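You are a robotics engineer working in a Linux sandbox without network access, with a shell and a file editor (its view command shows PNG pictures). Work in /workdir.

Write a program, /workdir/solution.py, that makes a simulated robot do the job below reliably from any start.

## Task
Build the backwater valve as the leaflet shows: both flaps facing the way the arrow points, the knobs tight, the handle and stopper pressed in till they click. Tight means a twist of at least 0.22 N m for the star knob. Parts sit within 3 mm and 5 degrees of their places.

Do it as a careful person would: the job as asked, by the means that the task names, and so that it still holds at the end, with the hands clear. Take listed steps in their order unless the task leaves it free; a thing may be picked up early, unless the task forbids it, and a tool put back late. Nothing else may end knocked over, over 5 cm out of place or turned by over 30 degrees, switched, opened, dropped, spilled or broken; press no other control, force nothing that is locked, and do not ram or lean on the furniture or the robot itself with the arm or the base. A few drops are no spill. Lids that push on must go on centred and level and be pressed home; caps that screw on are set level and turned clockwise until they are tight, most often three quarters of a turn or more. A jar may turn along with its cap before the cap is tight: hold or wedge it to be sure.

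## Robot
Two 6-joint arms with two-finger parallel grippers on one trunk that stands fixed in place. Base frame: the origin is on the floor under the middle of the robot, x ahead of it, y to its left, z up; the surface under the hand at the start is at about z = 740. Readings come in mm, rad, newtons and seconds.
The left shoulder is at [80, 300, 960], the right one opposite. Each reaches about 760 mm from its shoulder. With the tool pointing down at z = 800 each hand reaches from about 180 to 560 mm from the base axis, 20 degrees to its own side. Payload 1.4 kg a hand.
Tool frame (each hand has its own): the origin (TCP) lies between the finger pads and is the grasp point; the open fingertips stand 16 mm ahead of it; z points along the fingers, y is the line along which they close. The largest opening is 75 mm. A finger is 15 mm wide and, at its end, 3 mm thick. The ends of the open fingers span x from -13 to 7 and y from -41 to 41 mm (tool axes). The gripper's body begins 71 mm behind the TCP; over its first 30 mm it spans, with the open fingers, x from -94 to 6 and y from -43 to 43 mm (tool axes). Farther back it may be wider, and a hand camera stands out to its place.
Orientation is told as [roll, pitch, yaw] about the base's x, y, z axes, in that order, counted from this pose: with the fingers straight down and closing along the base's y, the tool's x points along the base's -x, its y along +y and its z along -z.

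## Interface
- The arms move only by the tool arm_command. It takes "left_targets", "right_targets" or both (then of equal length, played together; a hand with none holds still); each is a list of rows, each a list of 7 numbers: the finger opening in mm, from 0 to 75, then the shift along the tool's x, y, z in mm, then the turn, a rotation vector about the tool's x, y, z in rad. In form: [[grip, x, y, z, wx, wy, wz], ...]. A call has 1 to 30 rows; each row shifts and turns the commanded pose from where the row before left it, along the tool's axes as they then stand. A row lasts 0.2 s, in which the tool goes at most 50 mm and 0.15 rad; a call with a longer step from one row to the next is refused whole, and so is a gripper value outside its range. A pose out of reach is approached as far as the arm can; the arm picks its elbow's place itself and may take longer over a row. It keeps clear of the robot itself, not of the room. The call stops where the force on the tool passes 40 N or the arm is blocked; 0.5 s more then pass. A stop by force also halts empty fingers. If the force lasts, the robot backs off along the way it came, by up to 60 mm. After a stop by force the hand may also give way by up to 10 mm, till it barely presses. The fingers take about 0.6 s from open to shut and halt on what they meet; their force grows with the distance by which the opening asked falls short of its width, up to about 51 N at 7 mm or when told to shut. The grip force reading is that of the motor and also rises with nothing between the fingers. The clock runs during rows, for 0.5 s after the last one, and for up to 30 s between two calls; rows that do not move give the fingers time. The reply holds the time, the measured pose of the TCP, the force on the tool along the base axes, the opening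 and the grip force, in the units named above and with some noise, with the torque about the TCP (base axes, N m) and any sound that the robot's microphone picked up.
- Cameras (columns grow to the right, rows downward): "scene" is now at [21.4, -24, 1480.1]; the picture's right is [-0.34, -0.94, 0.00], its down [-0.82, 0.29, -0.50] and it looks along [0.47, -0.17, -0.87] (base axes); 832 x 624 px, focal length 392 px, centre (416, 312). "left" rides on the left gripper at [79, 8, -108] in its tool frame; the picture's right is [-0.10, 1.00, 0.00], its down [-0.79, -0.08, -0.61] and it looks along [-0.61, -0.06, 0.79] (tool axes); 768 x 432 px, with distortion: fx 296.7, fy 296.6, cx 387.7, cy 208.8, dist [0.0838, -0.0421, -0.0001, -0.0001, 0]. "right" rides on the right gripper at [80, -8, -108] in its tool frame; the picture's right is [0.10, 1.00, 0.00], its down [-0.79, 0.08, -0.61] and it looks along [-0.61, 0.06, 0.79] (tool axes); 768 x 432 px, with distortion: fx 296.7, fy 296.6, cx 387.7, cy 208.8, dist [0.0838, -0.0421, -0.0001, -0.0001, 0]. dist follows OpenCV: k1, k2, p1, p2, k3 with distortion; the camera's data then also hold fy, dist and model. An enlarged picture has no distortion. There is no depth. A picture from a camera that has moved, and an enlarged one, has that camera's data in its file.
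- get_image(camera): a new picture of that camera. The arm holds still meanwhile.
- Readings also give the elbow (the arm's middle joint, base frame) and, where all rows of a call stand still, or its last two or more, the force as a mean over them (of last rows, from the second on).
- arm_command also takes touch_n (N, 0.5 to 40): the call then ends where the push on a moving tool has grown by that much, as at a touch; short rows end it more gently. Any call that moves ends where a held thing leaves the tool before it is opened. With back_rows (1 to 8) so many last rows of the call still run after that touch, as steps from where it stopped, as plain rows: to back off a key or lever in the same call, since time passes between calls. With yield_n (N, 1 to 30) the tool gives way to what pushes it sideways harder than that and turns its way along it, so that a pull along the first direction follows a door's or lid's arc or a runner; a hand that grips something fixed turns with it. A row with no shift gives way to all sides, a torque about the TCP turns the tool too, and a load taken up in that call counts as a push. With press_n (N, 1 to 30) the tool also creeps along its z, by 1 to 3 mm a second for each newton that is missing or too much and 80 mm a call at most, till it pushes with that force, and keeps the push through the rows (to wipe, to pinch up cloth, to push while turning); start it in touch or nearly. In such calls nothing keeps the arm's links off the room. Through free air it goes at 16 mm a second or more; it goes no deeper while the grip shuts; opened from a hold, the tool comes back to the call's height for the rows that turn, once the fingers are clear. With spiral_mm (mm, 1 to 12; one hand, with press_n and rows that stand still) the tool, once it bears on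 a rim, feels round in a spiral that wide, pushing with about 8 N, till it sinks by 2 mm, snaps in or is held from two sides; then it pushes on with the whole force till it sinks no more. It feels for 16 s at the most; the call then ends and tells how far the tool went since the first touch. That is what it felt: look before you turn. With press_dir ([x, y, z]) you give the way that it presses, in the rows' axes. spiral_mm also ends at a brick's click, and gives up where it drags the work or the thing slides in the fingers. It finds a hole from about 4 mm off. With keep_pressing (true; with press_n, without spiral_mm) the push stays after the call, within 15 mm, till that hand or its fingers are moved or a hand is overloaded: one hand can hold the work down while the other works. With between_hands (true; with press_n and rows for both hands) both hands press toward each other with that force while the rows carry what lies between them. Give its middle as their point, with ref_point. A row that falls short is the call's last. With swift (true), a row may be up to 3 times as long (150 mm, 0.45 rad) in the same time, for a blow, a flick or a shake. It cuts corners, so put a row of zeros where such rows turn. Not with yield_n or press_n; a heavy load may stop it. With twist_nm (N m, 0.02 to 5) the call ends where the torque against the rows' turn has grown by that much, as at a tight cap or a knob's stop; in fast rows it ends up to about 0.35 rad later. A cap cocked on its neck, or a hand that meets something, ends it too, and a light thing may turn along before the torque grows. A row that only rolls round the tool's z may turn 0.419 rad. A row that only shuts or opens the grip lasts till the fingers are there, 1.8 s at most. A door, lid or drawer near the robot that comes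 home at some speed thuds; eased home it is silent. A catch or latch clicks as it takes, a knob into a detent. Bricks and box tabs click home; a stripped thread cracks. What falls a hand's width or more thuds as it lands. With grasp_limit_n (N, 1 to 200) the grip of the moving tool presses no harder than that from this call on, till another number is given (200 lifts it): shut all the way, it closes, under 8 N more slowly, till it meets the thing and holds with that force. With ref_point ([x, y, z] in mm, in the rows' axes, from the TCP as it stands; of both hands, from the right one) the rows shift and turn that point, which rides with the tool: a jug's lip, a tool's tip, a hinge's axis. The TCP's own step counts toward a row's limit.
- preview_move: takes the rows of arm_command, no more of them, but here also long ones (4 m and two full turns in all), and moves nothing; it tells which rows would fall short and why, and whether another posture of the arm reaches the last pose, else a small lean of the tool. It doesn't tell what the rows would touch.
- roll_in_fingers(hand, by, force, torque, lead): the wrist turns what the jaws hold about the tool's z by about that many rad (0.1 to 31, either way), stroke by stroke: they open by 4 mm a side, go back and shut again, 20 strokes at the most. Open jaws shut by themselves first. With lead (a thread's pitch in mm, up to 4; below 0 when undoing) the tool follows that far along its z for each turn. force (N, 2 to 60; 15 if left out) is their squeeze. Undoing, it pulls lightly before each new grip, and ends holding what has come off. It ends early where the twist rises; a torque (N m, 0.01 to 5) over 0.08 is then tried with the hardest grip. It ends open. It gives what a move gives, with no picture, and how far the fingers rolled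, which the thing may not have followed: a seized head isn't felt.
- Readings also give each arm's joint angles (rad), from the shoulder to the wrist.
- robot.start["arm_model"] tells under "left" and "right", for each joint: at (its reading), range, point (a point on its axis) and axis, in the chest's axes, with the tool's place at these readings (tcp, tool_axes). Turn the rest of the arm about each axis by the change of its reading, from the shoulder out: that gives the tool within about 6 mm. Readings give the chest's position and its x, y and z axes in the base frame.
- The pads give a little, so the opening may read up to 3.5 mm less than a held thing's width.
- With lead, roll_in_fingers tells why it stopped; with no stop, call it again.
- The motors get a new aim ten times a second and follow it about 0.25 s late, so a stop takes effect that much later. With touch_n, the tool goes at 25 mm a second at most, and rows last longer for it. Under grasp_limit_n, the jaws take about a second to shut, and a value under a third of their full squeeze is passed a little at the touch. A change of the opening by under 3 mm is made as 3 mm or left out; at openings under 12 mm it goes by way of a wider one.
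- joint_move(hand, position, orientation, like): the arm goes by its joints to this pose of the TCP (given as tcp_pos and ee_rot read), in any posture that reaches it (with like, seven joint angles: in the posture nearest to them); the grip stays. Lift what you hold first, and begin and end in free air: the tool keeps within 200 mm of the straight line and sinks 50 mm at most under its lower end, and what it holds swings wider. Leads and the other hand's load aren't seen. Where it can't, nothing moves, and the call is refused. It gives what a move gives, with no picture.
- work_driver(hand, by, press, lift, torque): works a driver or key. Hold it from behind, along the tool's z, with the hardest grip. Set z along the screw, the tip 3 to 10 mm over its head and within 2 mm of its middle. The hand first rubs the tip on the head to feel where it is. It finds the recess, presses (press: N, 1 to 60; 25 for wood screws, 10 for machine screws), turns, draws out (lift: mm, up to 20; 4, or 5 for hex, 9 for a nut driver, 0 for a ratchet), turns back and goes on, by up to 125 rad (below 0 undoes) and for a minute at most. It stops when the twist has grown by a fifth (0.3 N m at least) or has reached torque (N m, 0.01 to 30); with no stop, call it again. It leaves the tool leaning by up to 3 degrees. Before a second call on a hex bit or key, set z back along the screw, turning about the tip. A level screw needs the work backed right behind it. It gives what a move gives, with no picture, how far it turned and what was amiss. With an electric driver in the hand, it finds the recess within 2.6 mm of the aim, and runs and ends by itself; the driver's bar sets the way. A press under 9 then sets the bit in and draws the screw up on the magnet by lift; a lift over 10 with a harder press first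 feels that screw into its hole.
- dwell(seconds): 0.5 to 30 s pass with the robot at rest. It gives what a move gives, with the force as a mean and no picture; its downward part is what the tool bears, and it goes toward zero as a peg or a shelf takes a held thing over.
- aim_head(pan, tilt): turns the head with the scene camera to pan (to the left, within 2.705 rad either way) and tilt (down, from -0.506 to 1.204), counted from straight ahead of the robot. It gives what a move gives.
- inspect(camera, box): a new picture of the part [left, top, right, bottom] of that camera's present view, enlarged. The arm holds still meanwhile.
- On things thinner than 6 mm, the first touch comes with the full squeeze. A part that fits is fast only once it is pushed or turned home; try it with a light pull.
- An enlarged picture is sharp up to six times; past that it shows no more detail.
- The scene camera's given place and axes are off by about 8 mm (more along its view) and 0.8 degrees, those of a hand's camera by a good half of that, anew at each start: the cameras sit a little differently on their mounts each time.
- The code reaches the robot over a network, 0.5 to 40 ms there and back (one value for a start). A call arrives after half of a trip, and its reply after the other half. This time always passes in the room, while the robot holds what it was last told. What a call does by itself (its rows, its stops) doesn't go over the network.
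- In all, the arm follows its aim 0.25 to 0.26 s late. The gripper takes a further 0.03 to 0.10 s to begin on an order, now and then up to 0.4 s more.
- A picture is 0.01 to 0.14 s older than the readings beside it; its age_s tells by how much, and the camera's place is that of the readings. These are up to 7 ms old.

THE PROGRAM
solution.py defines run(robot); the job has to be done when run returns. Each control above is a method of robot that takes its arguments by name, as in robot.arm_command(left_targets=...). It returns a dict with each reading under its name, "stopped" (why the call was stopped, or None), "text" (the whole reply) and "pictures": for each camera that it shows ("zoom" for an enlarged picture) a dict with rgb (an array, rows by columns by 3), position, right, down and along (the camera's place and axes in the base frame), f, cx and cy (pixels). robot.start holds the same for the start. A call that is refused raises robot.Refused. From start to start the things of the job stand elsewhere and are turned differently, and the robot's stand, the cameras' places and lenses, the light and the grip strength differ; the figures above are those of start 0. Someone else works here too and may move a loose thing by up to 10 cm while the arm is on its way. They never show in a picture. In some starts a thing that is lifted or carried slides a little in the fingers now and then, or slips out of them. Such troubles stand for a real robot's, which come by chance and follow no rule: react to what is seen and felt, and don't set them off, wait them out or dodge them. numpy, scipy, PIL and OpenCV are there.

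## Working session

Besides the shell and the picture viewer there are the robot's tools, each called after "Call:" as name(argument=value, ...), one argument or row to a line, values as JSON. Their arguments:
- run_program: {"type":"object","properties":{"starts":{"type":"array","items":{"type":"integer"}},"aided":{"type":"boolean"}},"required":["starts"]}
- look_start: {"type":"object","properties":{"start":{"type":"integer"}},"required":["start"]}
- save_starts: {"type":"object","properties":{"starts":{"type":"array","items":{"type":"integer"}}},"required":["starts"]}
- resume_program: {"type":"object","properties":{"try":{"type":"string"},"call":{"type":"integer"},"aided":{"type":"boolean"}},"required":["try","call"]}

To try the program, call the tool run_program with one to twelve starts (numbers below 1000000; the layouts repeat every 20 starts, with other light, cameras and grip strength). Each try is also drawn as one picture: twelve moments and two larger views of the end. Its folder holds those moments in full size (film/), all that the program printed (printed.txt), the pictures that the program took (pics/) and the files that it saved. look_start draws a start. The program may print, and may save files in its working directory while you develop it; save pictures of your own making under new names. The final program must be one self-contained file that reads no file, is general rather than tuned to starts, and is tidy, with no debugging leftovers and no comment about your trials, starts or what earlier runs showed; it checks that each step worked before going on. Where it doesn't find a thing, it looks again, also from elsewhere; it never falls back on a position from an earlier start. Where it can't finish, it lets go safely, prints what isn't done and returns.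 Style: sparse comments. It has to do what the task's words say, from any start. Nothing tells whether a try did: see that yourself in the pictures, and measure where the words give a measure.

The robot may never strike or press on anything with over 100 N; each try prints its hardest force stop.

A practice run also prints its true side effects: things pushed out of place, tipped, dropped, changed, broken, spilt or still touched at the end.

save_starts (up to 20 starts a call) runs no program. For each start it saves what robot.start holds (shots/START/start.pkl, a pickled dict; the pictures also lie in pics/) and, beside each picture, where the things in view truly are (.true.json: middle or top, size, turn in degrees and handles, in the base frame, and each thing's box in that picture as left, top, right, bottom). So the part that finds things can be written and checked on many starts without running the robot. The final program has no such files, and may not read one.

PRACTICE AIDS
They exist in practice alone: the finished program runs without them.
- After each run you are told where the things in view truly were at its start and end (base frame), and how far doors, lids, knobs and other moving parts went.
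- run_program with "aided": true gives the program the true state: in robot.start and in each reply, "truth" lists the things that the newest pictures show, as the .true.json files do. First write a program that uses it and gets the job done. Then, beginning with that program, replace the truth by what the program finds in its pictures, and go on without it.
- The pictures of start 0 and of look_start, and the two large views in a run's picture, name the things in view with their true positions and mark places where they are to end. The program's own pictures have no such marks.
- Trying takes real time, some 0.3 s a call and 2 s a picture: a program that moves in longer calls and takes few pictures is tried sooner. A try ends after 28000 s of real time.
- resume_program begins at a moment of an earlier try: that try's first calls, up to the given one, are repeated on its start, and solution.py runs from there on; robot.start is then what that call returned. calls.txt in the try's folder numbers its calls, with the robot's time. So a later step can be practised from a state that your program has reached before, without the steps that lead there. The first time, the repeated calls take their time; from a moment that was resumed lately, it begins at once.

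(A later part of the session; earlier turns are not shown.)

```bash
cd /workdir; cat src/arm.py src/hand.py
```

```text
# ---------------------------------------------------------------- arms and cameras

HANDS = ("left", "right")
STAND = Shape().box(-300, 150, -430, 430, 0, 915, False).box(-120, 90, -90, 90, 900, 1560, False)
SHELF = Shape().box(-60, 153, -403, 403, 890, 915, False)
# Expected sizes of an arm's errors: joint offsets, sag, play, and where it stands from the work.
ERROR_SIZES = np.r_[[0.03] * 5, 0.06, 1e-6, 0.001, 0.002, 0.004, 0.006, 0.006, 1e-6, 0.004, 0.004, 0.004, 0.004, 0.015,
                    15, 15, 1.5, 0.003, 0.003, 0.015]
SHARPEST = 4.0  # pixels per mm worth having
LEVERS = vec(600, 600, 450, 300, 230, 170)
BACK_OFF = 60.0


class Trouble(Exception):
    """A step that did not work."""


class Thing:
    def __init__(self, name, shape, T):
        self.name, self.shape, self.T = name, shape, T
        self.view = self.home = None

    def corners(self):
        return apply(self.T, np.concatenate(self.shape.corners))

    def middle(self):
        return apply(self.T, sum(self.shape.bounds) / 2)


class Camera:
    def __init__(self, cell, name):
        self.cell, self.name = cell, name
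        self.wide = cell.robot.start["pictures"][name]

    def sight(self, T=None):
        """An empty view from where the camera is, or from T."""
        view = copy.copy(self.blank)
        view.T, view.blocks = self.pose() if T is None else T, self.cell.blocks(self.name)
        return view

    def blank(self):
        return View(self.wide)

    def look(self, points=None, margin=0.0):
        """A new picture: the whole, or the part that holds the points and a margin (mm) round them."""
        box = None if points is None else self.box(np.atleast_2d(points), margin)
        if box is None:
            picture = self.cell.call("get_image", camera=self.name)["pictures"][self.name]
        else:
            picture = self.cell.call("inspect", camera=self.name, box=box)["pictures"]["zoom"]
        view = View(picture, self.pose())
        view.blocks = self.cell.blocks(self.name)
        return view

    def box(self, points, margin):
        view = self.sight()
        depth = apply(inv(view.T), points)[:, 2:]
        if depth.min() < 30:
            return None
        uv, pad = view.project(points), margin * view.f / depth
        low, high = np.clip((uv - pad).min(0), 0, view.size), np.clip((uv + pad).max(0), 0, view.size)
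        share = max(((high - low) / view.size).max(), 1 / 6, view.f / depth.mean() / SHARPEST)
        if share > 0.85:
            return None
        size = np.round(view.size * share)
        corner = np.round(np.clip((low + high - size) / 2, 0, view.size - size))
        return [int(v) for v in (*corner, *(corner + size))]


class Head(Camera):
    def __init__(self, cell):
        super().__init__(cell, "scene")
        self.given, self.fix = camera_pose(self.wide), np.eye(4)
        self.home = self.angles = tuple(cell.robot.start["head pan, tilt"])

    def pose(self):
        return self.given @ self.fix

    def turn(self, pan, tilt):
        if (pan, tilt) != self.angles:
            self.cell.call("aim_head", pan=float(pan), tilt=float(tilt))
            self.angles = (pan, tilt)
            self.given = camera_pose(self.cell.call("get_image", camera="scene")["pictures"]["scene"])


class Arm(Camera):
    """Poses are true ones, unless they are called read or aim: those are as the motors tell them."""

    def __init__(self, cell, hand):
        super().__init__(cell, hand)
        self.kin = Kinematics(cell.robot.start, hand)
        self.take(cell.robot.start)
        self.aim, self.grip = self.read, OPEN
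        self.errors, self.sightings = np.zeros(len(ERROR_SIZES)), []
        self.mount = self.mount_prior = inv(self.read) @ camera_pose(self.wide)
        self.mount_sizes = vec(4, 4, 4, 0.007, 0.007, 0.007)
        self.held, self.hold, self.grasp, self.taken, self.local = None, None, np.eye(4), np.eye(4), np.eye(4)
        self.sure = None
        self.rest = self.folded(1.2)

    def folded(self, outward, forward=0.0):
        """A posture that keeps the hand high over all that may stand on the bench."""
        return vec(-outward * self.kin.sign, forward - 0.3, 1.7 - forward, 1.2, 0, 0)

    def take(self, reply):
        h = self.name
        if h + "_tcp_pos" in reply:
            self.read = pose(reply[h + "_tcp_pos"], Rotation.from_euler("xyz", reply[h + "_ee_rot"]).as_matrix() @ DOWN_POSE)
            self.q = self.kin.solve(self.read)[0]
            self.opening = float(reply[h + "_opening"])
            self.force, self.torque = vec(*reply[h + "_contact_force"]), vec(*reply[h + "_ft_torque"])

    # ---- what the joints' errors do

    def bend(self, q, e):
        load = self.kin.load(q)
        return e[:6] + e[6:12] * load + e[12:18] * np.tanh(load / 0.1)

    def footing(self, e):
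        """Where the arm stands, with the correction that holds near its present posture."""
        return self.local @ twisted(np.eye(4), e[18:24], self.kin.base)

    def place(self, q=None, errors=None):
        q, e = self.q if q is None else q, self.errors if errors is None else errors
        return self.footing(e) @ self.kin.forward(q + self.bend(q, e))

    def pose(self):
        return self.place() @ self.mount

    def joints_for(self, T):
        """The motors' angles for a tool pose, and their margin from the limits."""
        true, margin = self.kin.solve(inv(self.footing(self.errors)) @ T)
        if margin < -0.12 or true[2] <= FORE_BEND:
            return true, margin
        q = true - self.bend(true - self.errors[:6], self.errors)
        return q, self.kin.margin(q)

    def margins(self, T):
        """The same margin, roughly, for many poses."""
        q, margin = self.kin.solve(inv(self.footing(self.errors)) @ T)
        q = q - self.bend(vec(0, 0.7, 1.1, 0.6, 0, 0), self.errors)
        return np.where(q[..., 2] < FORE_BEND + 0.06, np.minimum(margin, 0), self.kin.margin(q))

    def aim_for(self, T):
        return self.kin.forward(self.joints_for(T)[0])

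    def learn(self, T, fit):
        """Takes in how a thing known to be at T was seen from here; the fit turns about the tool."""
        slop = np.diag(vec(0.7, 0.7, 0.7, 0.002, 0.002, 0.002) ** 2)
        weight = np.linalg.cholesky(np.linalg.inv(2 * fit.spread() + slop)).T
        self.sightings.append((self.q, T @ inv(fit.T) @ self.pose(), weight))
        sizes = np.r_[ERROR_SIZES, self.mount_sizes]

        def misfit(x):
            out, mount = [x / sizes], twisted(self.mount_prior, x[-6:], TIPS)
            for q, camera, weight in self.sightings:
                tool = self.place(q, x)
                r = weight @ twist_between(camera, tool @ mount, tool[:3, 3])
                out.append(r / (1 + r @ r / 25) ** 0.25)
            return np.concatenate(out)

        x, steps = np.r_[self.errors, twist_between(self.mount_prior, self.mount, TIPS)], np.diag(sizes / 100)
        for _ in range(3):
            r = misfit(x)
            x = x - steps @ np.linalg.lstsq(np.array([misfit(x + d) - r for d in steps]).T, r, rcond=None)[0]
        self.errors, self.mount = x[:-6], twisted(self.mount_prior, x[-6:], TIPS)

    # ---- room

    def shape(self, opening=None, camera=True):
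        opening = self.opening if opening is None else opening
        return hand_shape(self.name if camera else None, 2 * round(opening / 2))

    def links(self, q):
        """The shoulder, the elbow, the forearm's two ends, the wrist, and the motor that stands out there."""
        q = q + self.errors[:6]
        shoulder, elbow, pitch, wrist = self.kin.chain(q)[0] + self.errors[18:21]
        inward = [(rz(q[0]) @ ry(q[1:k].sum()))[:, 0] for k in (3, 4)]
        return np.array([shoulder, elbow, elbow - 60 * inward[0], pitch, wrist, wrist - 58 * inward[1]])

    def bodies(self, q=None, opening=None):
        q = self.q if q is None else q
        return [(self.shape(opening), self.place(q)), (link_shape(self.links(q)), np.eye(4))]

    def blocks(self, q):
        hand, links = self.bodies(q)
        return {self.name: (*hand, 2.5 if self.sightings else 12.0), self.name + " arm": (*links, 5.0)}

    def room(self, q, obstacles, opening=None, load=None):
        """How far the arm, its hand and a load (points in tool axes) stay from the obstacles and the table."""
        hand, balls = self.shape(opening).cloud, link_balls(self.links(q))
        points = np.r_[apply(self.place(q), hand if load is None else np.r_[hand, load]), balls[:, :3]]
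        radius = np.r_[np.zeros(len(points) - len(balls)), balls[:, 3]]
        return min([(points[:, 2] - radius).min() - TABLE] +
                   [shape.clearance(apply(inv(T), points), radius) for shape, T in obstacles])

    def room_at(self, T, obstacles, opening=None, load=None):
        q, margin = self.joints_for(T)
        return self.room(q, obstacles, opening, load) if margin > 0 else -100.0

    def way_out(self, T, obstacles, opening=None):
        """The direction in which the open hand is best drawn back from this pose, and the room it has there."""
        ways = [unit(up * UP - T[:3, 2]) for up in (1, 0, 9)]
        ways += [unit(way + 0.45 * rz(a)[:, 0]) for way in ways[::2] for a in np.arange(8) * math.pi / 4]
        best = (ways[0], -math.inf)
        for way in ways:
            room = math.inf
            for by, more in ((BACK_OFF, -4), (30, 0), (12, 1)):
                room = min(room, self.room_at(shifted(T, by * way), obstacles, opening) + more) if room > max(best[1], 0) else room
            best = max(best, (way, room), key=lambda option: option[1])
            if best[1] > 4.5:
                break
        return best

    def route(self, goal, want, slope):
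        """Corners of a path in joint angles whose room grows by slope from both ends to want."""
        obstacles, rng = self.cell.obstacles(self), self.cell.rng
        load = apply(self.grasp, self.held.shape.cloud) if self.held else None
        ends = [(q, self.room(q, obstacles, None, load) - 1.5) for q in (self.q, goal)]

        def length(a, b):
            return np.linalg.norm((b - a) * LEVERS, axis=-1)

        def advance(a, b):
            """How far, as a share, the way from a to b is free."""
            done, good, total = 0.0, 0.0, length(a, b) + 1e-6
            while good < 1:
                q = a + (b - a) * min(1.0, done / total)
                spare = self.room(q, obstacles, None, load) - min(want, *(r + slope * length(q, e) for e, r in ends))
                if spare < 0:
                    break
                good, done = min(1.0, done / total), done + spare + 10
            return good

        def shortened(path):
            for _ in range(25 * (len(path) > 2)):
                i, j = sorted(rng.choice(len(path) - 1, 2, replace=False))
                a, b = (path[k] + (path[k + 1] - path[k]) * rng.choice([s, rng.random()]) for k, s in ((i, 0), (j, 1)))
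                new = path[:i + 1] + [a, b] + path[j + 1:]
                new = [q for q, after in zip(new, new[1:]) if length(q, after) > 1e-6] + [goal]
                if sum(map(length, new, new[1:])) + 60 * len(new) < sum(map(length, path, path[1:])) + 60 * len(path) and advance(a, b) == 1:
                    path = new
                if len(path) < 3:
                    break
            return path

        if advance(self.q, goal) == 1:
            return [self.q, goal]
        trees = ([[self.q]], [[goal]])
        for k in range(800):
            tree, other = trees[k % 2], trees[1 - k % 2]
            branch = tree[int(rng.random() ** 0.7 * len(tree))]
            step = (rng.normal(size=6) + vec(0, -0.6, 0, 0, 0, 0)) * rng.uniform(0.08, 0.4)
            step = np.clip(branch[-1] + step, self.kin.low + 0.06, self.kin.high - 0.06) - branch[-1]
            share = advance(branch[-1], branch[-1] + step)
            if share > 0.3:
                tree.append(branch + [branch[-1] + step * share])
                meet = min(other, key=lambda b: length(b[-1], tree[-1][-1]))
                if advance(tree[-1][-1], meet[-1]) == 1:
                    path = tree[-1] + meet[::-1]
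                    return shortened(path[::-1] if k % 2 else path)

    # ---- moving

    def send(self, aims, grips=None, **options):
        """Returns why the move was cut short, if it was."""
        rows, last = [], self.aim
        for aim, grip in zip(aims, grips or [self.grip] * len(aims)):
            d, a = gap(last, aim)
            n = int(max(d / 48, a / 0.147)) + 1
            rows, last = rows + [(grip, blend(last, aim, k / n)) for k in range(1, n + 1)], aim
        for k in range(0, len(rows), 30):
            grips, part = zip(*rows[k:k + 30])
            steps = [inv(a) @ b for a, b in zip((self.aim, *part), part)]
            targets = [[float(v) for v in (grip, *D[:3, 3], *rotvec(D))] for grip, D in zip(grips, steps)]
            reply = self.cell.call("arm_command", **{self.name + "_targets": targets}, **options)
            self.aim = self.read if reply["stopped"] or "out of reach" in reply["text"] else part[-1]
            if reply["stopped"]:
                return reply["stopped"]

    def travel(self, goal, want=25.0):
        """To a tool pose or to joint angles, round what is in the way."""
        self.local, self.sure = np.eye(4), None
        if goal.ndim == 2:
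            goal, margin = self.joints_for(goal)
            if margin < 0:
                raise Trouble(f"out of the {self.name} arm's reach")
        path = self.route(goal, want, 0.2) or self.route(goal, want / 2, 0.05)
        if not path:
            raise Trouble(f"no clear way for the {self.name} arm")
        self.aim, aims = self.read, []
        stride, swing = (28, 0.085) if self.held else (44, 0.13)
        for a, b in zip(path, path[1:]):
            n = 1
            while True:
                poses = [self.kin.forward(a + (b - a) * s * s * (3 - 2 * s)) for s in np.linspace(0, 1, n + 1)]
                over = max(max(d / stride, t / swing) for d, t in map(gap, poses, poses[1:]))
                if over <= 1:
                    break
                n = max(n + 1, int(n * over))
            aims += poses[1:]
        stop = self.send(aims + aims[-1:])
        if stop:
            raise Trouble(f"the {self.name} arm was stopped on its way: {stop}")

    def glide(self, T, speed=80.0, **options):
        """In a straight line, at this speed (mm/s)."""
        goal = self.aim_for(T)
        d, a = gap(self.aim, goal)
        n = math.ceil(max(d / (0.2 * speed), a / min(0.12, 0.0012 * speed), 0.5))
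        return self.send([blend(self.aim, goal, k / n) for k in range(1, n + 1)] + [goal], **options)

    def settle(self, T, within, points=(TIPS, (0, 0, -30)), tries=4, most=25.0):
        """Takes out what the soft joints leave of a move, as it shows at these points (tool axes); returns what is left."""
        goal = self.aim_for(T)
        for k in range(tries + 1):
            off = np.linalg.norm((apply(self.read, points) - apply(goal, points)) * (1, 1, 0.5), axis=1).max()
            if off < within or off > most or k == tries:
                self.aim = blend(goal, self.read, 0.5)
                return off
            self.aim = blend(goal, self.read, 0.7 if k else 1.0)
            if self.send([goal, goal]):
                return math.inf

    def fingers(self, opening):
        self.grip = float(np.clip(opening, 0, OPEN))
        self.send([self.aim] * 2)

    def retire(self):
        if np.abs(self.q - self.rest).max() > 0.1:
            self.travel(self.rest)


class Cell:
    """The robot and what is known of the things round it."""

    def __init__(self, robot):
        self.robot, self.things, self.heard, self.rng = robot, {}, "", np.random.default_rng(0)
        self.arms = [Arm(self, hand) for hand in HANDS]
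        self.head = Head(self)

    def call(self, tool, **arguments):
        try:
            reply = getattr(self.robot, tool)(**arguments)
        except self.robot.Refused as why:
            raise Trouble(f"the robot refused a call: {why}")
        self.heard += " ".join(line for line in reply["text"].splitlines() if "heard" in line)
        for arm in self.arms:
            arm.take(reply)
        for arm in self.arms:
            if arm.held and arm.opening < arm.hold.width - 4.5:
                lost, arm.held = self.things.pop(arm.held.name), None
                raise Trouble(f"the {lost.name} slipped out of the fingers")
            if arm.held:
                arm.held.T = arm.place() @ arm.grasp
        return reply

    def other(self, arm):
        return self.arms[arm is self.arms[0]]

    def obstacles(self, arm=None, without=()):
        """With an arm: what it has to keep clear of now. Without: what stands on the bench."""
        skip = [*without, *([arm.held] if arm else [a.held for a in self.arms])]
        found = [(STAND, np.eye(4))] + [(t.shape, t.T) for t in self.things.values() if t not in skip]
        return found + (self.other(arm).bodies() if arm else [])

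    def blocks(self, camera):
        found = {"shelf": (SHELF, np.eye(4), 5.0), **{t.name: (t.shape, t.T, 0.5) for t in self.things.values()}}
        for arm in self.arms:
            found.update({arm.name: (arm.shape(camera=False), arm.place(), 1.5)} if arm.name == camera else arm.blocks(arm.q))
        return found


# ---------------------------------------------------------------- the hands

FINGER_LEVELS = [(16, -5, 2.8), (13, -9, 3.2), (-17, -30, 6.3), (-34, -41, 13.2), (-46, -50, 19), (-52, -60, 25), (-62, -92, 27)]
OPEN = 75.0
TIPS = vec(0, 0, 12)
CAMERA_SIDE = {"left": 8.0, "right": -8.0}


@functools.lru_cache(None)
def hand_shape(hand, opening):
    """In tool axes; with no hand named, without the camera."""
    s = Shape()
    for side in (-1, 1):
        for levels in (FINGER_LEVELS[:3], FINGER_LEVELS[2:5], FINGER_LEVELS[4:]):
            s.hull([(x, side * (opening / 2 + y), z) for z, back, thick in levels for x in (back, 6.5) for y in (0, thick)])
    wide = max(opening / 2 + 27, 45)
    s.box(-94, 10, -wide, wide, -80, -60, False).box(-95, 12, -44.5, 44.5, -101, -80, False)
    s.solid(circle(-44, 0, 32, 12), -205, -100)
    if hand:
        y = CAMERA_SIDE[hand]
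        s.hull([(x, y + d, z + e) for x, z in ((-15, -135), (88, -121)) for d in (-7, 7) for e in (-7, 7)])
        s.hull(list(itertools.product((-13, 13), repeat=3)), pose((89, y, -120), ry(-0.657)))
    z = np.arange(16.0, -18, -3)
    back, thick = (np.interp(-z, [-level[0] for level in FINGER_LEVELS], [level[k] for level in FINGER_LEVELS]) for k in (1, 2))
    rim = np.r_[np.c_[back, thick, z], np.c_[0 * z + 6.5, thick, z], [(x, 2.8, 16) for x in (-2, 1, 4)]]
    s.cloud = np.concatenate([s.cloud] + [(rim * (1, k, 1) + (0, opening / 2, 0)) * (1, side, 1) for k in (0, 1) for side in (-1, 1)])
    return s


def finger_outline():
    """The open fingers' edges as the hand's own camera sees them."""
    s, half = Shape(), OPEN / 2
    for side in (-1, 1):
        inner = [(4.2, 15.5), (-7.5, 14), (-12.8, 8), (-19.5, 0), (-25.2, -10), (-31.8, -20), (-40.6, -34)]
        outer = [(3.9, 3.1, 15), (5.4, 3.3, 8), (5.9, 4.4, 0), (5.9, 6.1, -10), (7.9, 6.2, -17), (7.9, 10, -26), (7.9, 14.9, -38)]
        s.path([(x, side * half, z) for x, z in inner]).path([(x, side * (half + y), z) for x, y, z in outer])
        for _ in range(8):
            s.path([(4.2, side * (half + 0.6), 16), (4.2, side * (half + 2), 16)])
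    s.corners.append(np.reshape(s.lines, (-1, 3)))
    return s


def link_balls(joints):
    """Balls (centre, radius) that cover the elbow, the forearm, the wrist and its motor."""
    _, elbow, forearm, pitch, wrist, motor = joints
    return np.c_[np.r_[np.linspace(forearm, pitch, 8), [elbow, (pitch + wrist) / 2, wrist, motor]], [42] * 7 + [44, 52, 36, 33, 41]]


def link_shape(joints):
    s = Shape()
    for a, b, r in zip(joints, joints[1:], (58, 55, 48, 45, 44)):
        s.hull([p + r * unit(vec(*d)) for p in (a, b) for d in itertools.product((-1, 0, 1), repeat=3) if sum(map(abs, d)) in (1, 3)])
    return s
```

```bash
cd /workdir; cat src/plan.py src/parts.py
```

```text
# ---------------------------------------------------------------- grips and how to chain them

Grip = collections.namedtuple("Grip", "T width opening cost")
Kind = collections.namedtuple("Kind", "grips lift middle spare spin", defaults=(10, 0))
EXTRA_LEG = 2.0
MEETING_ROOM = ((300, -200, 980), (520, 200, 1150))


def pinch(tip, R, width, cost=0.0, spare=14.0):
    """The grip that has the fingertips at this point of a thing."""
    return Grip(pose(vec(*tip) - 14 * R[:, 2], R), width, min(OPEN, width + spare), cost)


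def tip_drop(lean):
    return 2 * math.cos(lean) + 6.5 * abs(math.sin(lean))


def angles(first, last, step):
    return np.radians(np.arange(first, last + 0.1, step))


def gate_grips():
    for yaw, lean in itertools.product((0, math.pi), angles(-90, 90, 7.5)):
        for depth, cost in ((7, 0.0), (1, 0.5))[:1 + (abs(lean) > 1)]:
            tip = rz(yaw) @ vec(depth * math.sin(lean), 0, 118.5 + tip_drop(lean))
            yield pinch(tip, tool_axes(yaw, lean), 44, cost)
    for yaw, lean in itertools.product((-math.pi / 2, math.pi / 2), angles(-60, 75, 15)):
        yield pinch(rz(yaw) @ vec(10 * math.sin(lean), 0, 111.5 + tip_drop(lean)), tool_axes(yaw, lean), 14)
    for y, z, off, flip in itertools.product((-41, 41), (22, 97), angles(-45, 45, 7.5), (0, math.pi)):
        inward = math.atan2(-math.copysign(1, y), math.copysign(1, z - 60))
        yield pinch((0, y, z), tool_axes(math.pi / 2, inward + off) @ rz(flip), 6, 0.4, 20)


def gasket_grips():
    for lean, flip, side in itertools.product(angles(0, 45, 7.5), (0, math.pi), (-1, 1)):
        z = tip_drop(lean) - 5.5
        for y in (-40, -20, 0, 20, 40):
            yield pinch((96 * side, y, z), tool_axes(math.pi / 2 + flip, lean), 28, (y / 50) ** 2, 12)
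        for x in (-30, 0, 30):
            yield pinch((x, 77 * side, z), tool_axes(flip, lean), 26, (x / 50) ** 2, 12)


def lid_grips():
    for lean, flip, y in itertools.product(angles(-15, 52.5, 7.5), (0, math.pi), (-20, 0)):
        tip = vec(BAR, 0, 12 + tip_drop(lean)) + rz(flip) @ vec(0, y + 14 * math.sin(lean), 0)
        yield pinch(tip, tool_axes(math.pi / 2 + flip, lean), 14, abs(y) / 30, 20)
    for lean, yaw in itertools.product(angles(0, 45, 15), angles(0, 345, 15)):
        yield pinch((TEST, 0, 10.5 + tip_drop(lean)), tool_axes(yaw, lean), 36, 3.0)
        yield pinch((LOCK, 0, 10.5 + tip_drop(lean)), tool_axes(yaw, lean), 23, 3.5)


def knob_grips():
    for lean, yaw in itertools.product(angles(-15, 52.5, 7.5), angles(0, 354, 6)):
        across = LOBE_AT * np.sin(np.arange(5) * FIFTH - yaw)
        tip = rz(yaw) @ vec(4 * math.sin(lean) - 4 * math.cos(lean), (across.max() + across.min()) / 2, 6 + tip_drop(lean))
        askew = abs(wrap(yaw - math.pi / 2, FIFTH / 2)) > 0.05
        yield pinch(tip, tool_axes(yaw, lean), np.ptp(across) + 2 * LOBE, 0.3 * askew + 0.2 * abs(lean))


def handle_grips():
    for lean, flip in itertools.product(angles(-180, 172.5, 7.5), (0, math.pi)):
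        R = tool_axes(math.pi / 2 + flip, lean)
        for depth in (7, 3, 0):
            yield pinch(vec(0, 0, 48.5) + R @ vec(1, 0, depth), R, 56, (7 - depth) / 8, 12)
        yield pinch(vec(0, 0, 20) + R @ vec(1, 0, 5), R, 11, 1.0)


def stopper_grips():
    for lean, yaw in itertools.product(angles(-15, 52.5, 7.5), angles(0, 345, 15)):
        yield pinch((0, 0, 16.5 + tip_drop(lean)), tool_axes(yaw, lean), 26, spare=18)


@functools.lru_cache(None)
def kind_of(shape):
    """How a shape is handled: its grips, the lift that frees it, its middle, the spare opening, and how it may spin in a grip."""
    kind = {GATE: Kind(gate_grips, 50, 62 * UP), GASKET: Kind(gasket_grips, 25, 0 * UP), LID: Kind(lid_grips, 25, 5 * UP),
            KNOB: Kind(knob_grips, 30, 15 * UP, 17, 0.12), HANDLE: Kind(handle_grips, 35, 40 * UP), STOPPER: Kind(stopper_grips, 35, 16 * UP)}[shape]
    return kind._replace(grips=[g for g in kind.grips() if shape.clearance(apply(g.T, hand_shape("left", round(g.opening)).cloud)) > 1.2])


def backed(T, by=BACK_OFF, up=1.0):
    """Tool poses drawn back along the fingers, and up."""
    way = up * UP - T[..., :3, 2]
    return shifted(T, way * by / np.linalg.norm(way, axis=-1, keepdims=True))


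def lift_off(arm, thing, T, way, obstacles):
    """The shift that lifts a gripped thing, and the room for it: straight up, or else the way the hand came."""
    for shift in kind_of(thing.shape).lift * np.array([UP, way])[:1 + (way[2] > 0.6 and thing.shape is not GATE)]:
        room = min(arm.room_at(shifted(T, share * shift), obstacles, 50) for share in (0.5, 1))
        if room > 2:
            break
    return shift, room


def strain(margin):
    return np.where(margin > 0.035, 1.5 * np.clip(1 - margin / 0.35, 0, 1) ** 3, np.inf)


class Planner:
    """Finds the holds that take a thing to a goal: one, or more by way of the bench or from hand to hand.

    A hold is a number that stands for an arm and a grip. A goal is a cost and the poses that the thing passes through."""

    def __init__(self, cell, thing, goals):
        self.cell, self.thing, self.goals, self.kind = cell, thing, goals, kind_of(thing.shape)
        self.holder = next((arm for arm in cell.arms if arm.held is thing), None)
        self.grips = list(self.kind.grips)
        if self.holder:
            self.grips.append(self.holder.hold._replace(T=inv(self.holder.grasp)))
        self.G = np.array([g.T for g in self.grips])
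        self.obstacles = cell.obstacles(without=[thing])
        self.cost = np.tile([g.cost for g in self.grips], 2)
        self.put = np.array([cost + self.strains(np.array(poses)).max(0) for cost, poses in goals])
        self.places = [thing.T]
        self.rest = self.resting(self.places)
        self.swap, self.checked = None, {}

    def hold(self, h):
        return self.cell.arms[h // len(self.grips)], self.grips[h % len(self.grips)]

    def strains(self, poses, change=lambda T: T, slack=0.0):
        parts = [change(poses[k:k + 200, None] @ self.G) for k in range(0, len(poses), 200)]
        return np.hstack([np.concatenate([strain(arm.margins(T) + slack) for T in parts]) for arm in self.cell.arms])

    def resting(self, places):
        poses = np.array(places)
        corners = np.concatenate(hand_shape("left", OPEN).corners)
        lowest = np.array([(poses[:, 2] @ G @ np.c_[corners, np.ones(len(corners))].T).min(1) for G in self.G]).T
        cost = np.maximum.reduce([self.strains(poses), np.minimum(self.strains(poses, backed, 0.02) / 2, 1.0),
                                  self.strains(poses, lambda T: shifted(T, self.kind.lift * UP), 0.03) / 2])
        return np.where(np.tile(lowest, 2) > TABLE + 2, cost, np.inf)

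    def add_bench(self):
        self.places += self.cell.free_places(self.thing)
        self.rest = np.r_[self.rest[:1], self.resting(self.places)[1:]]

    def add_air(self):
        rng, n = np.random.default_rng(1), len(self.grips)
        self.air = np.array([pose(p - R @ self.kind.middle, R) for p, R in
                             zip(rng.uniform(*MEETING_ROOM, (5000, 3)), Rotation.random(5000, rng).as_matrix())])
        pull = np.cross(self.kind.middle - self.G[:, :3, 3], self.air[:, None, 2, :3])
        twist = np.abs((pull * self.G[:, :3, 1]).sum(2)) / 60
        self.aloft = np.maximum(self.strains(self.air), self.strains(self.air, lambda T: backed(T, 60, 0))) + np.tile(twist ** 2, 2)
        like = np.exp(-8 * self.aloft)
        pairs = -np.log(like[:, :n].T @ like[:, n:] + 1e-300) / 8
        self.swap = np.full((2 * n, 2 * n), np.inf)
        self.swap[:n, n:] = np.where(pairs < 20, np.maximum(pairs, 0), np.inf)
        self.swap[n:, :n] = self.swap[:n, n:].T

    # ---- checks, made only for the steps that a chain would use

    def room_to_take(self, h, P):
        arm, grip = self.hold(h)
        T = P @ grip.T
        room = arm.room_at(T, self.obstacles, grip.opening)
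        if room > 2:
            way, out = arm.way_out(T, self.obstacles + [(self.thing.shape, P)], grip.opening)
            room = min(room, out, lift_off(arm, self.thing, T, way, self.obstacles)[1])
        return room

    def room_to_put(self, h, k):
        arm, grip = self.hold(h)
        tools = [P @ grip.T for P in self.goals[k][1]]
        return min(arm.room_at(T, self.obstacles, grip.width + self.kind.spare - 2) for T in tools + [backed(tools[-1], 40)])

    def room_between(self, a, b):
        (giver, g), (taker, t) = self.hold(a), self.hold(b)
        pairs = [(g.T, g.width, backed(t.T, d, 0), t.opening) for d in (0, 30)]
        pairs += [(backed(g.T, d, 0), g.width + 8, t.T, t.width) for d in (0, 30)]
        room = 60.0
        for A, wide_a, B, wide_b in pairs:
            if room > 4:
                room = min(room, giver.shape(wide_a).clearance(apply(inv(A) @ B, taker.shape(wide_b).cloud), within=15))
        return min(room, *(self.thing.shape.clearance(apply(backed(x.T, d, 0), taker.shape(x.opening).cloud)) + 3
                           for x in (g, t) for d in (15, 35))) if room > 4 else room

    def meeting(self, a, b):
        (giver, g), (taker, t) = self.hold(a), self.hold(b)
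        cost = self.aloft[:, a] + self.aloft[:, b]
        for k in np.argsort(cost)[:12]:
            P = self.air[k]
            load = apply(inv(g.T), self.thing.shape.cloud)
            if np.isfinite(cost[k]) and giver.room_at(P @ g.T, self.obstacles, g.opening, load) > 30:
                links = giver.bodies(giver.joints_for(P @ g.T)[0])[1:]
                if min(taker.room_at(backed(P @ t.T, d, 0), self.obstacles + links, t.opening) for d in (0, 60)) > 20:
                    return P

    def passes(self, step):
        """Checks a step; one that fails is struck out, and one with little room costs more."""
        if step not in self.checked:
            what, h, k = step
            table, at = {"place": (self.rest, (k, h)), "put": (self.put, (k, h)), "pass": (self.swap, (h, k))}[what]
            room = (self.room_to_take(h, self.places[k]) if what == "place" else
                    self.room_to_put(h, k) if what == "put" else self.room_between(h, k) - 2)
            self.checked[step] = self.meeting(h, k) if what == "pass" and room > 2 else room
            extra = np.inf if room <= 2 or self.checked[step] is None else max(0.0, 0.1 * (5 - room))
            table[at] += extra
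            return extra == 0
        return True

    # ---- search

    def chain(self):
        direct = self.put.min(0)
        value, by_bench, by_air = self.cost + direct, np.full(len(direct), np.inf), np.full(len(direct), np.inf)
        for _ in range(3 if len(self.places) > 1 or self.swap is not None else 0):
            if len(self.places) > 1:
                onward = (self.rest[1:] + value).min(1)
                by_bench = (self.rest[1:] + onward[:, None]).min(0) + EXTRA_LEG
            if self.swap is not None:
                by_air = (self.swap + value).min(1) + 1.5 * EXTRA_LEG
            value = self.cost + np.minimum.reduce([direct, by_bench, by_air])
        if self.holder:
            h = (self.cell.arms.index(self.holder) + 1) * len(self.grips) - 1
            total, steps = value[h], []
        else:
            h = int(np.argmin(self.rest[0] + value))
            total, steps = self.rest[0, h] + value[h], [("place", h, 0)]
        while np.isfinite(total) and len(steps) < 12:
            way = np.argmin([direct[h], by_bench[h], by_air[h]])
            if way == 0:
                return total, steps + [("put", h, int(np.argmin(self.put[:, h])))]
            if way == 1:
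                k = 1 + int(np.argmin(self.rest[1:, h] + onward))
                after = int(np.argmin(self.rest[k] + value))
                steps += [("place", h, k), ("place", after, k)]
            else:
                after = int(np.argmin(self.swap[h] + value))
                steps.append(("pass", h, after))
            h = after
        return np.inf, None

    def best(self):
        for _ in range(2500):
            total, steps = self.chain()
            if steps is None or all([self.passes(step) for step in steps]):
                return total, steps
        return np.inf, None

    def solve(self, direct=False):
        """Steps: ("take", arm, grip), ("lay", pose), ("pass", pose, arm, grip) and at last ("put", goal's poses)."""
        total, steps = self.best()
        for widen, bound in ((self.add_bench, 1.5 * EXTRA_LEG), (self.add_air, 4 * EXTRA_LEG)):
            if total > bound and not direct:
                widen()
                total, steps = self.best()
        if steps is None:
            raise Trouble(f"no way found to bring the {self.thing.name} to its place")
        self.total, holding, plan = total, bool(self.holder), []
        for step in steps:
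            what, h, k = step
            if what == "place":
                plan.append(("lay", self.places[k]) if holding else ("take", *self.hold(h)))
                holding = not holding
            else:
                plan.append(("put", self.goals[k][1]) if what == "put" else ("pass", self.checked[step], *self.hold(k)))
        return plan


# ---------------------------------------------------------------- the parts

TABLE, FLANGE = 740.0, 890.0
STUDS = [(-97.0, 77.0), (97.0, 77.0), (-97.0, -77.0), (97.0, -77.0)]
STUD_TOP, FLOOR, SLOTS = 20.0, -132.0, (-45.0, 25.0)
TEST, LOCK, BOSS_TOP, BAR = -64.0, 58.0, 20.0, -3.0
FIFTH, LOBE_AT, LOBE = 2 * math.pi / 5, 14.15, 5.5
ALONG_X = pose(R=ry(math.pi / 2))


def frame_boxes(shape, inner, outer, z0, z1):
    (a, b), (c, d) = inner, outer
    for box in ((-c, c, b, d), (-c, c, -d, -b), (-c, -a, -d, d), (a, c, -d, d)):
        shape.box(*box, z0, z1, False)
    return shape


def flow_marks():
    """What tells the body's ends apart: the arrow on each side and the slots."""
    s = Shape()
    arrow = ((-40, -92), (-40, -105), (12, -105), (12, -115), (43, -98.5), (12, -82), (12, -92))
    for side in (-1, 1):
        s.path([(x, side * 68.2, z) for x, z in arrow], closed=True)
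        for slot, x in itertools.product(SLOTS, (-8.2, -3.3, 3.3, 8.2)):
            s.path([(slot + x, side * 55, FLOOR), (slot + x, side * 55, -20)])
    return frame_boxes(frame_boxes(s, (80, 63), (112, 92), -7.5, 0), (80, 63), (85, 68), -140, -1)


def body_shape():
    """Origin in the middle of the flange's top, x along the flow."""
    s = frame_boxes(frame_boxes(Shape(), (80, 63), (112, 92), -7.5, 0), (80, 63), (85, 68), -140, -1)
    rim = rectangle(-111.85, 111.85, -91.85, 91.85)
    s.loop(rim, 0).loop(rim, -7.4).loop(rectangle(-80, 80, -63, 63), 0)
    s.box(-149, 149, -79, 79, -150, -140, False).loop(rectangle(-149, 149, -79, 79), -149.5)
    for x, y in STUDS:
        s.drum(x, y, 3.9, 0, 18.5, rings=()).ring(x, y, 3, 19.6)
    for x, y in rectangle(-85.2, 85.2, -68, 68):
        s.path([(x, y, -140), (x, y, -8)])
    return s.drum(76, 0, 55, 85, 165, ALONG_X, (1,)).drum(76, 0, 64, -165, -85, ALONG_X, (), False)


def lid_shape():
    s = Shape().box(-111.8, 111.8, -91.8, 91.8, 0.3, 8).box(BAR - 6.6, BAR + 6.6, -43.8, 43.8, 8, 35)
    for x, y in STUDS:
        s.ring(x, y, 4.75, 8)
    s.drum(TEST, 0, 17.7, 8, BOSS_TOP - 0.4).ring(TEST, 0, 12.1, BOSS_TOP - 0.4)
    return s.drum(LOCK, 0, 11.6, 8, BOSS_TOP - 0.4).ring(LOCK, 0, 5.7, BOSS_TOP - 0.4)


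def lid_marks():
    """What tells the lid's ends apart."""
    s = lid_shape()
    s.lines = [(a, b) for a, b in s.lines if a[2] > 19 and b[2] > 19 and a[2] < 21]
    return s


def gasket_shape():
    s = frame_boxes(Shape(), (82, 64), (110, 90), 0, 3)
    for z in (0, 3):
        s.loop(rectangle(-110, 110, -90, 90), z).loop(rectangle(-82, 82, -64, 64), z)
    for x, y in STUDS:
        s.ring(x, y, 4.55, 3)
    return s


def gate_shape():
    """Origin in the middle of the lower edge, x to the flap's side."""
    plate = [(0, -59.2), (0, 59.2), (-3, 62.2), (-116.7, 62.2), (-116.7, -62.2), (-3, -62.2)]
    s = Shape().loop(plate, -3, ALONG_X).loop(plate, 3, ALONG_X).solid(plate, -3, 3, ALONG_X).ring(-56, 0, 44, -3, ALONG_X)
    s.box(-6.3, 6.3, -21.7, 21.7, 111.4, 130.3).box(3, 11.5, -15.8, 15.8, 99.6, 108.9, False)
    s.loop(rectangle(-108.9, -99.6, -15.8, 15.8), 11.5, ALONG_X)
    return s.drum(-58, 0, 48.5, 3, 6.6, ALONG_X, (1,), False).drum(-58, 0, 19.8, 6.6, 9.6, ALONG_X, (1,), False)


def gate_marks():
    """What tells a gate's faces apart."""
    s = gate_shape()
    s.lines = [(a, b) for a, b in s.lines if max(abs(a[1]), abs(b[1])) < 55 and max(a[2], b[2]) < 110]
    return s


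def knob_shape():
    """A lobe lies along x."""
    a = np.arange(60) * math.pi / 30
    star = (16.8 + 2.45 * np.cos(5 * a))[:, None] * np.c_[np.cos(a), np.sin(a)]
    s = Shape().loop(star * 1.005, 25.1).loop(star * 0.99, 12.35).drum(0, 0, 8.85, 0, 12.35, rings=(0,))
    for k in range(5):
        s.solid(np.r_[[(0, 0)], star[np.arange(-6, 7, 2) + 12 * k] * 0.98], 12.5, 24.9)
        s.drum(LOBE_AT, 0, LOBE, 13.4, 24.1, pose(R=rz(k * FIFTH)), ())
    return s


def handle_shape():
    """Origin at the end of the shaft, the bar along x."""
    return Shape().drum(0, 0, 5.4, 0, 31, rings=(0,)).drum(0, 0, 11, 31, 39).box(-26.7, 26.7, -7.4, 7.4, 40.2, 56.7)


def stopper_shape():
    s = Shape().drum(0, 0, 11.9, 0, 11.5, rings=(0,)).drum(0, 0, 17.5, 11.5, 14.1)
    return s.drum(0, 0, 12.9, 14.1, 30.5, rings=(1,)).ring(0, 0, 11.4, 32)


def rack_shape():
    s = Shape().box(-60, 60, -70, 70, 0, 10)
    for x, dx, y in itertools.product((-35, 35), (-9, 9), (-61.5, 61.5)):
        s.box(x + dx - 5, x + dx + 5, y - 8.5, y + 8.5, 10, 45, False)
    return s


def leaflet_shape():
    board = [(-210, -96, 0), (210, -96, 0), (210, 38, 265), (-210, 38, 265)]
    return Shape().path(board, closed=True).hull(board + [(-210, 97, 0), (210, 97, 0)])


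BODY, LID, GASKET, GATE, KNOB = body_shape(), lid_shape(), gasket_shape(), gate_shape(), knob_shape()
HANDLE, STOPPER, RACK, LEAFLET = handle_shape(), stopper_shape(), rack_shape(), leaflet_shape()
BLOCK = Shape().box(-35, 35, -35, 35, 0, 34).ring(0, 0, 7, 34)
REST = Shape().box(-65, -55, -88, 88, 0, 16, False).box(55, 65, -88, 88, 0, 16, False).box(-55, 55, -10, 10, 0, 16, False)

# A rest is a way of lying on the bench, with the turn after which it looks the same; marks tell like ends apart.
Sort = collections.namedtuple("Sort", "shape colour area support rests marks", defaults=[None])


def rest(shape, period, R=np.eye(3), level=TABLE):
    middle, lowest = R @ sum(shape.bounds) / 2, (np.concatenate(shape.corners) @ R[2]).min()
    return pose((-middle[0], -middle[1], level - lowest), R), rad(period)


def tipped(shape, *tilts):
    return [rest(shape, 360, ry(-rad(tilt))) for tilt in tilts]


GATE_SORT = Sort(GATE, "other", 14000, 0.5, [rest(GATE, 360, ry(rad(2)), TABLE + 10)] + tipped(GATE, 88, -93), gate_marks())
KNOB_SORT = Sort(KNOB, "dark", 1100, 0.58, [rest(KNOB, 72), rest(KNOB, 72, rx(math.pi))] + tipped(KNOB, 59, 90))
BODY_SORT = Sort(BODY, "orange", 60000, 0.55, [(pose((0, 0, FLANGE)), 2 * math.pi)], flow_marks())
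GATES, KNOBS = ["steel gate", "black gate"], [f"knob {k + 1}" for k in range(4)]
SORTS = {
    "leaflet": Sort(LEAFLET, "white", 90000, 0.45, [rest(LEAFLET, 140)]),
    "lid": Sort(LID, "orange", 36000, 0.55, [rest(LID, 360)], lid_marks()),
    "gasket": Sort(GASKET, "dark", 17000, 0.55, [rest(GASKET, 180, level=TABLE + 16), rest(GASKET, 180)]),
    **dict.fromkeys(GATES, GATE_SORT),
    **dict.fromkeys(KNOBS, KNOB_SORT),
    "handle": Sort(HANDLE, "red", 1200, 0.52, [rest(HANDLE, 360, rx(rad(98))), rest(HANDLE, 180), rest(HANDLE, 180, rx(math.pi))]),
    "stopper": Sort(STOPPER, "yellow", 1000, 0.55, [rest(STOPPER, 0), rest(STOPPER, 0, rx(math.pi))] + tipped(STOPPER, 64, 106)),
    "block": Sort(BLOCK, "other", 500, 0.62, [rest(BLOCK, 90)]),
}
```

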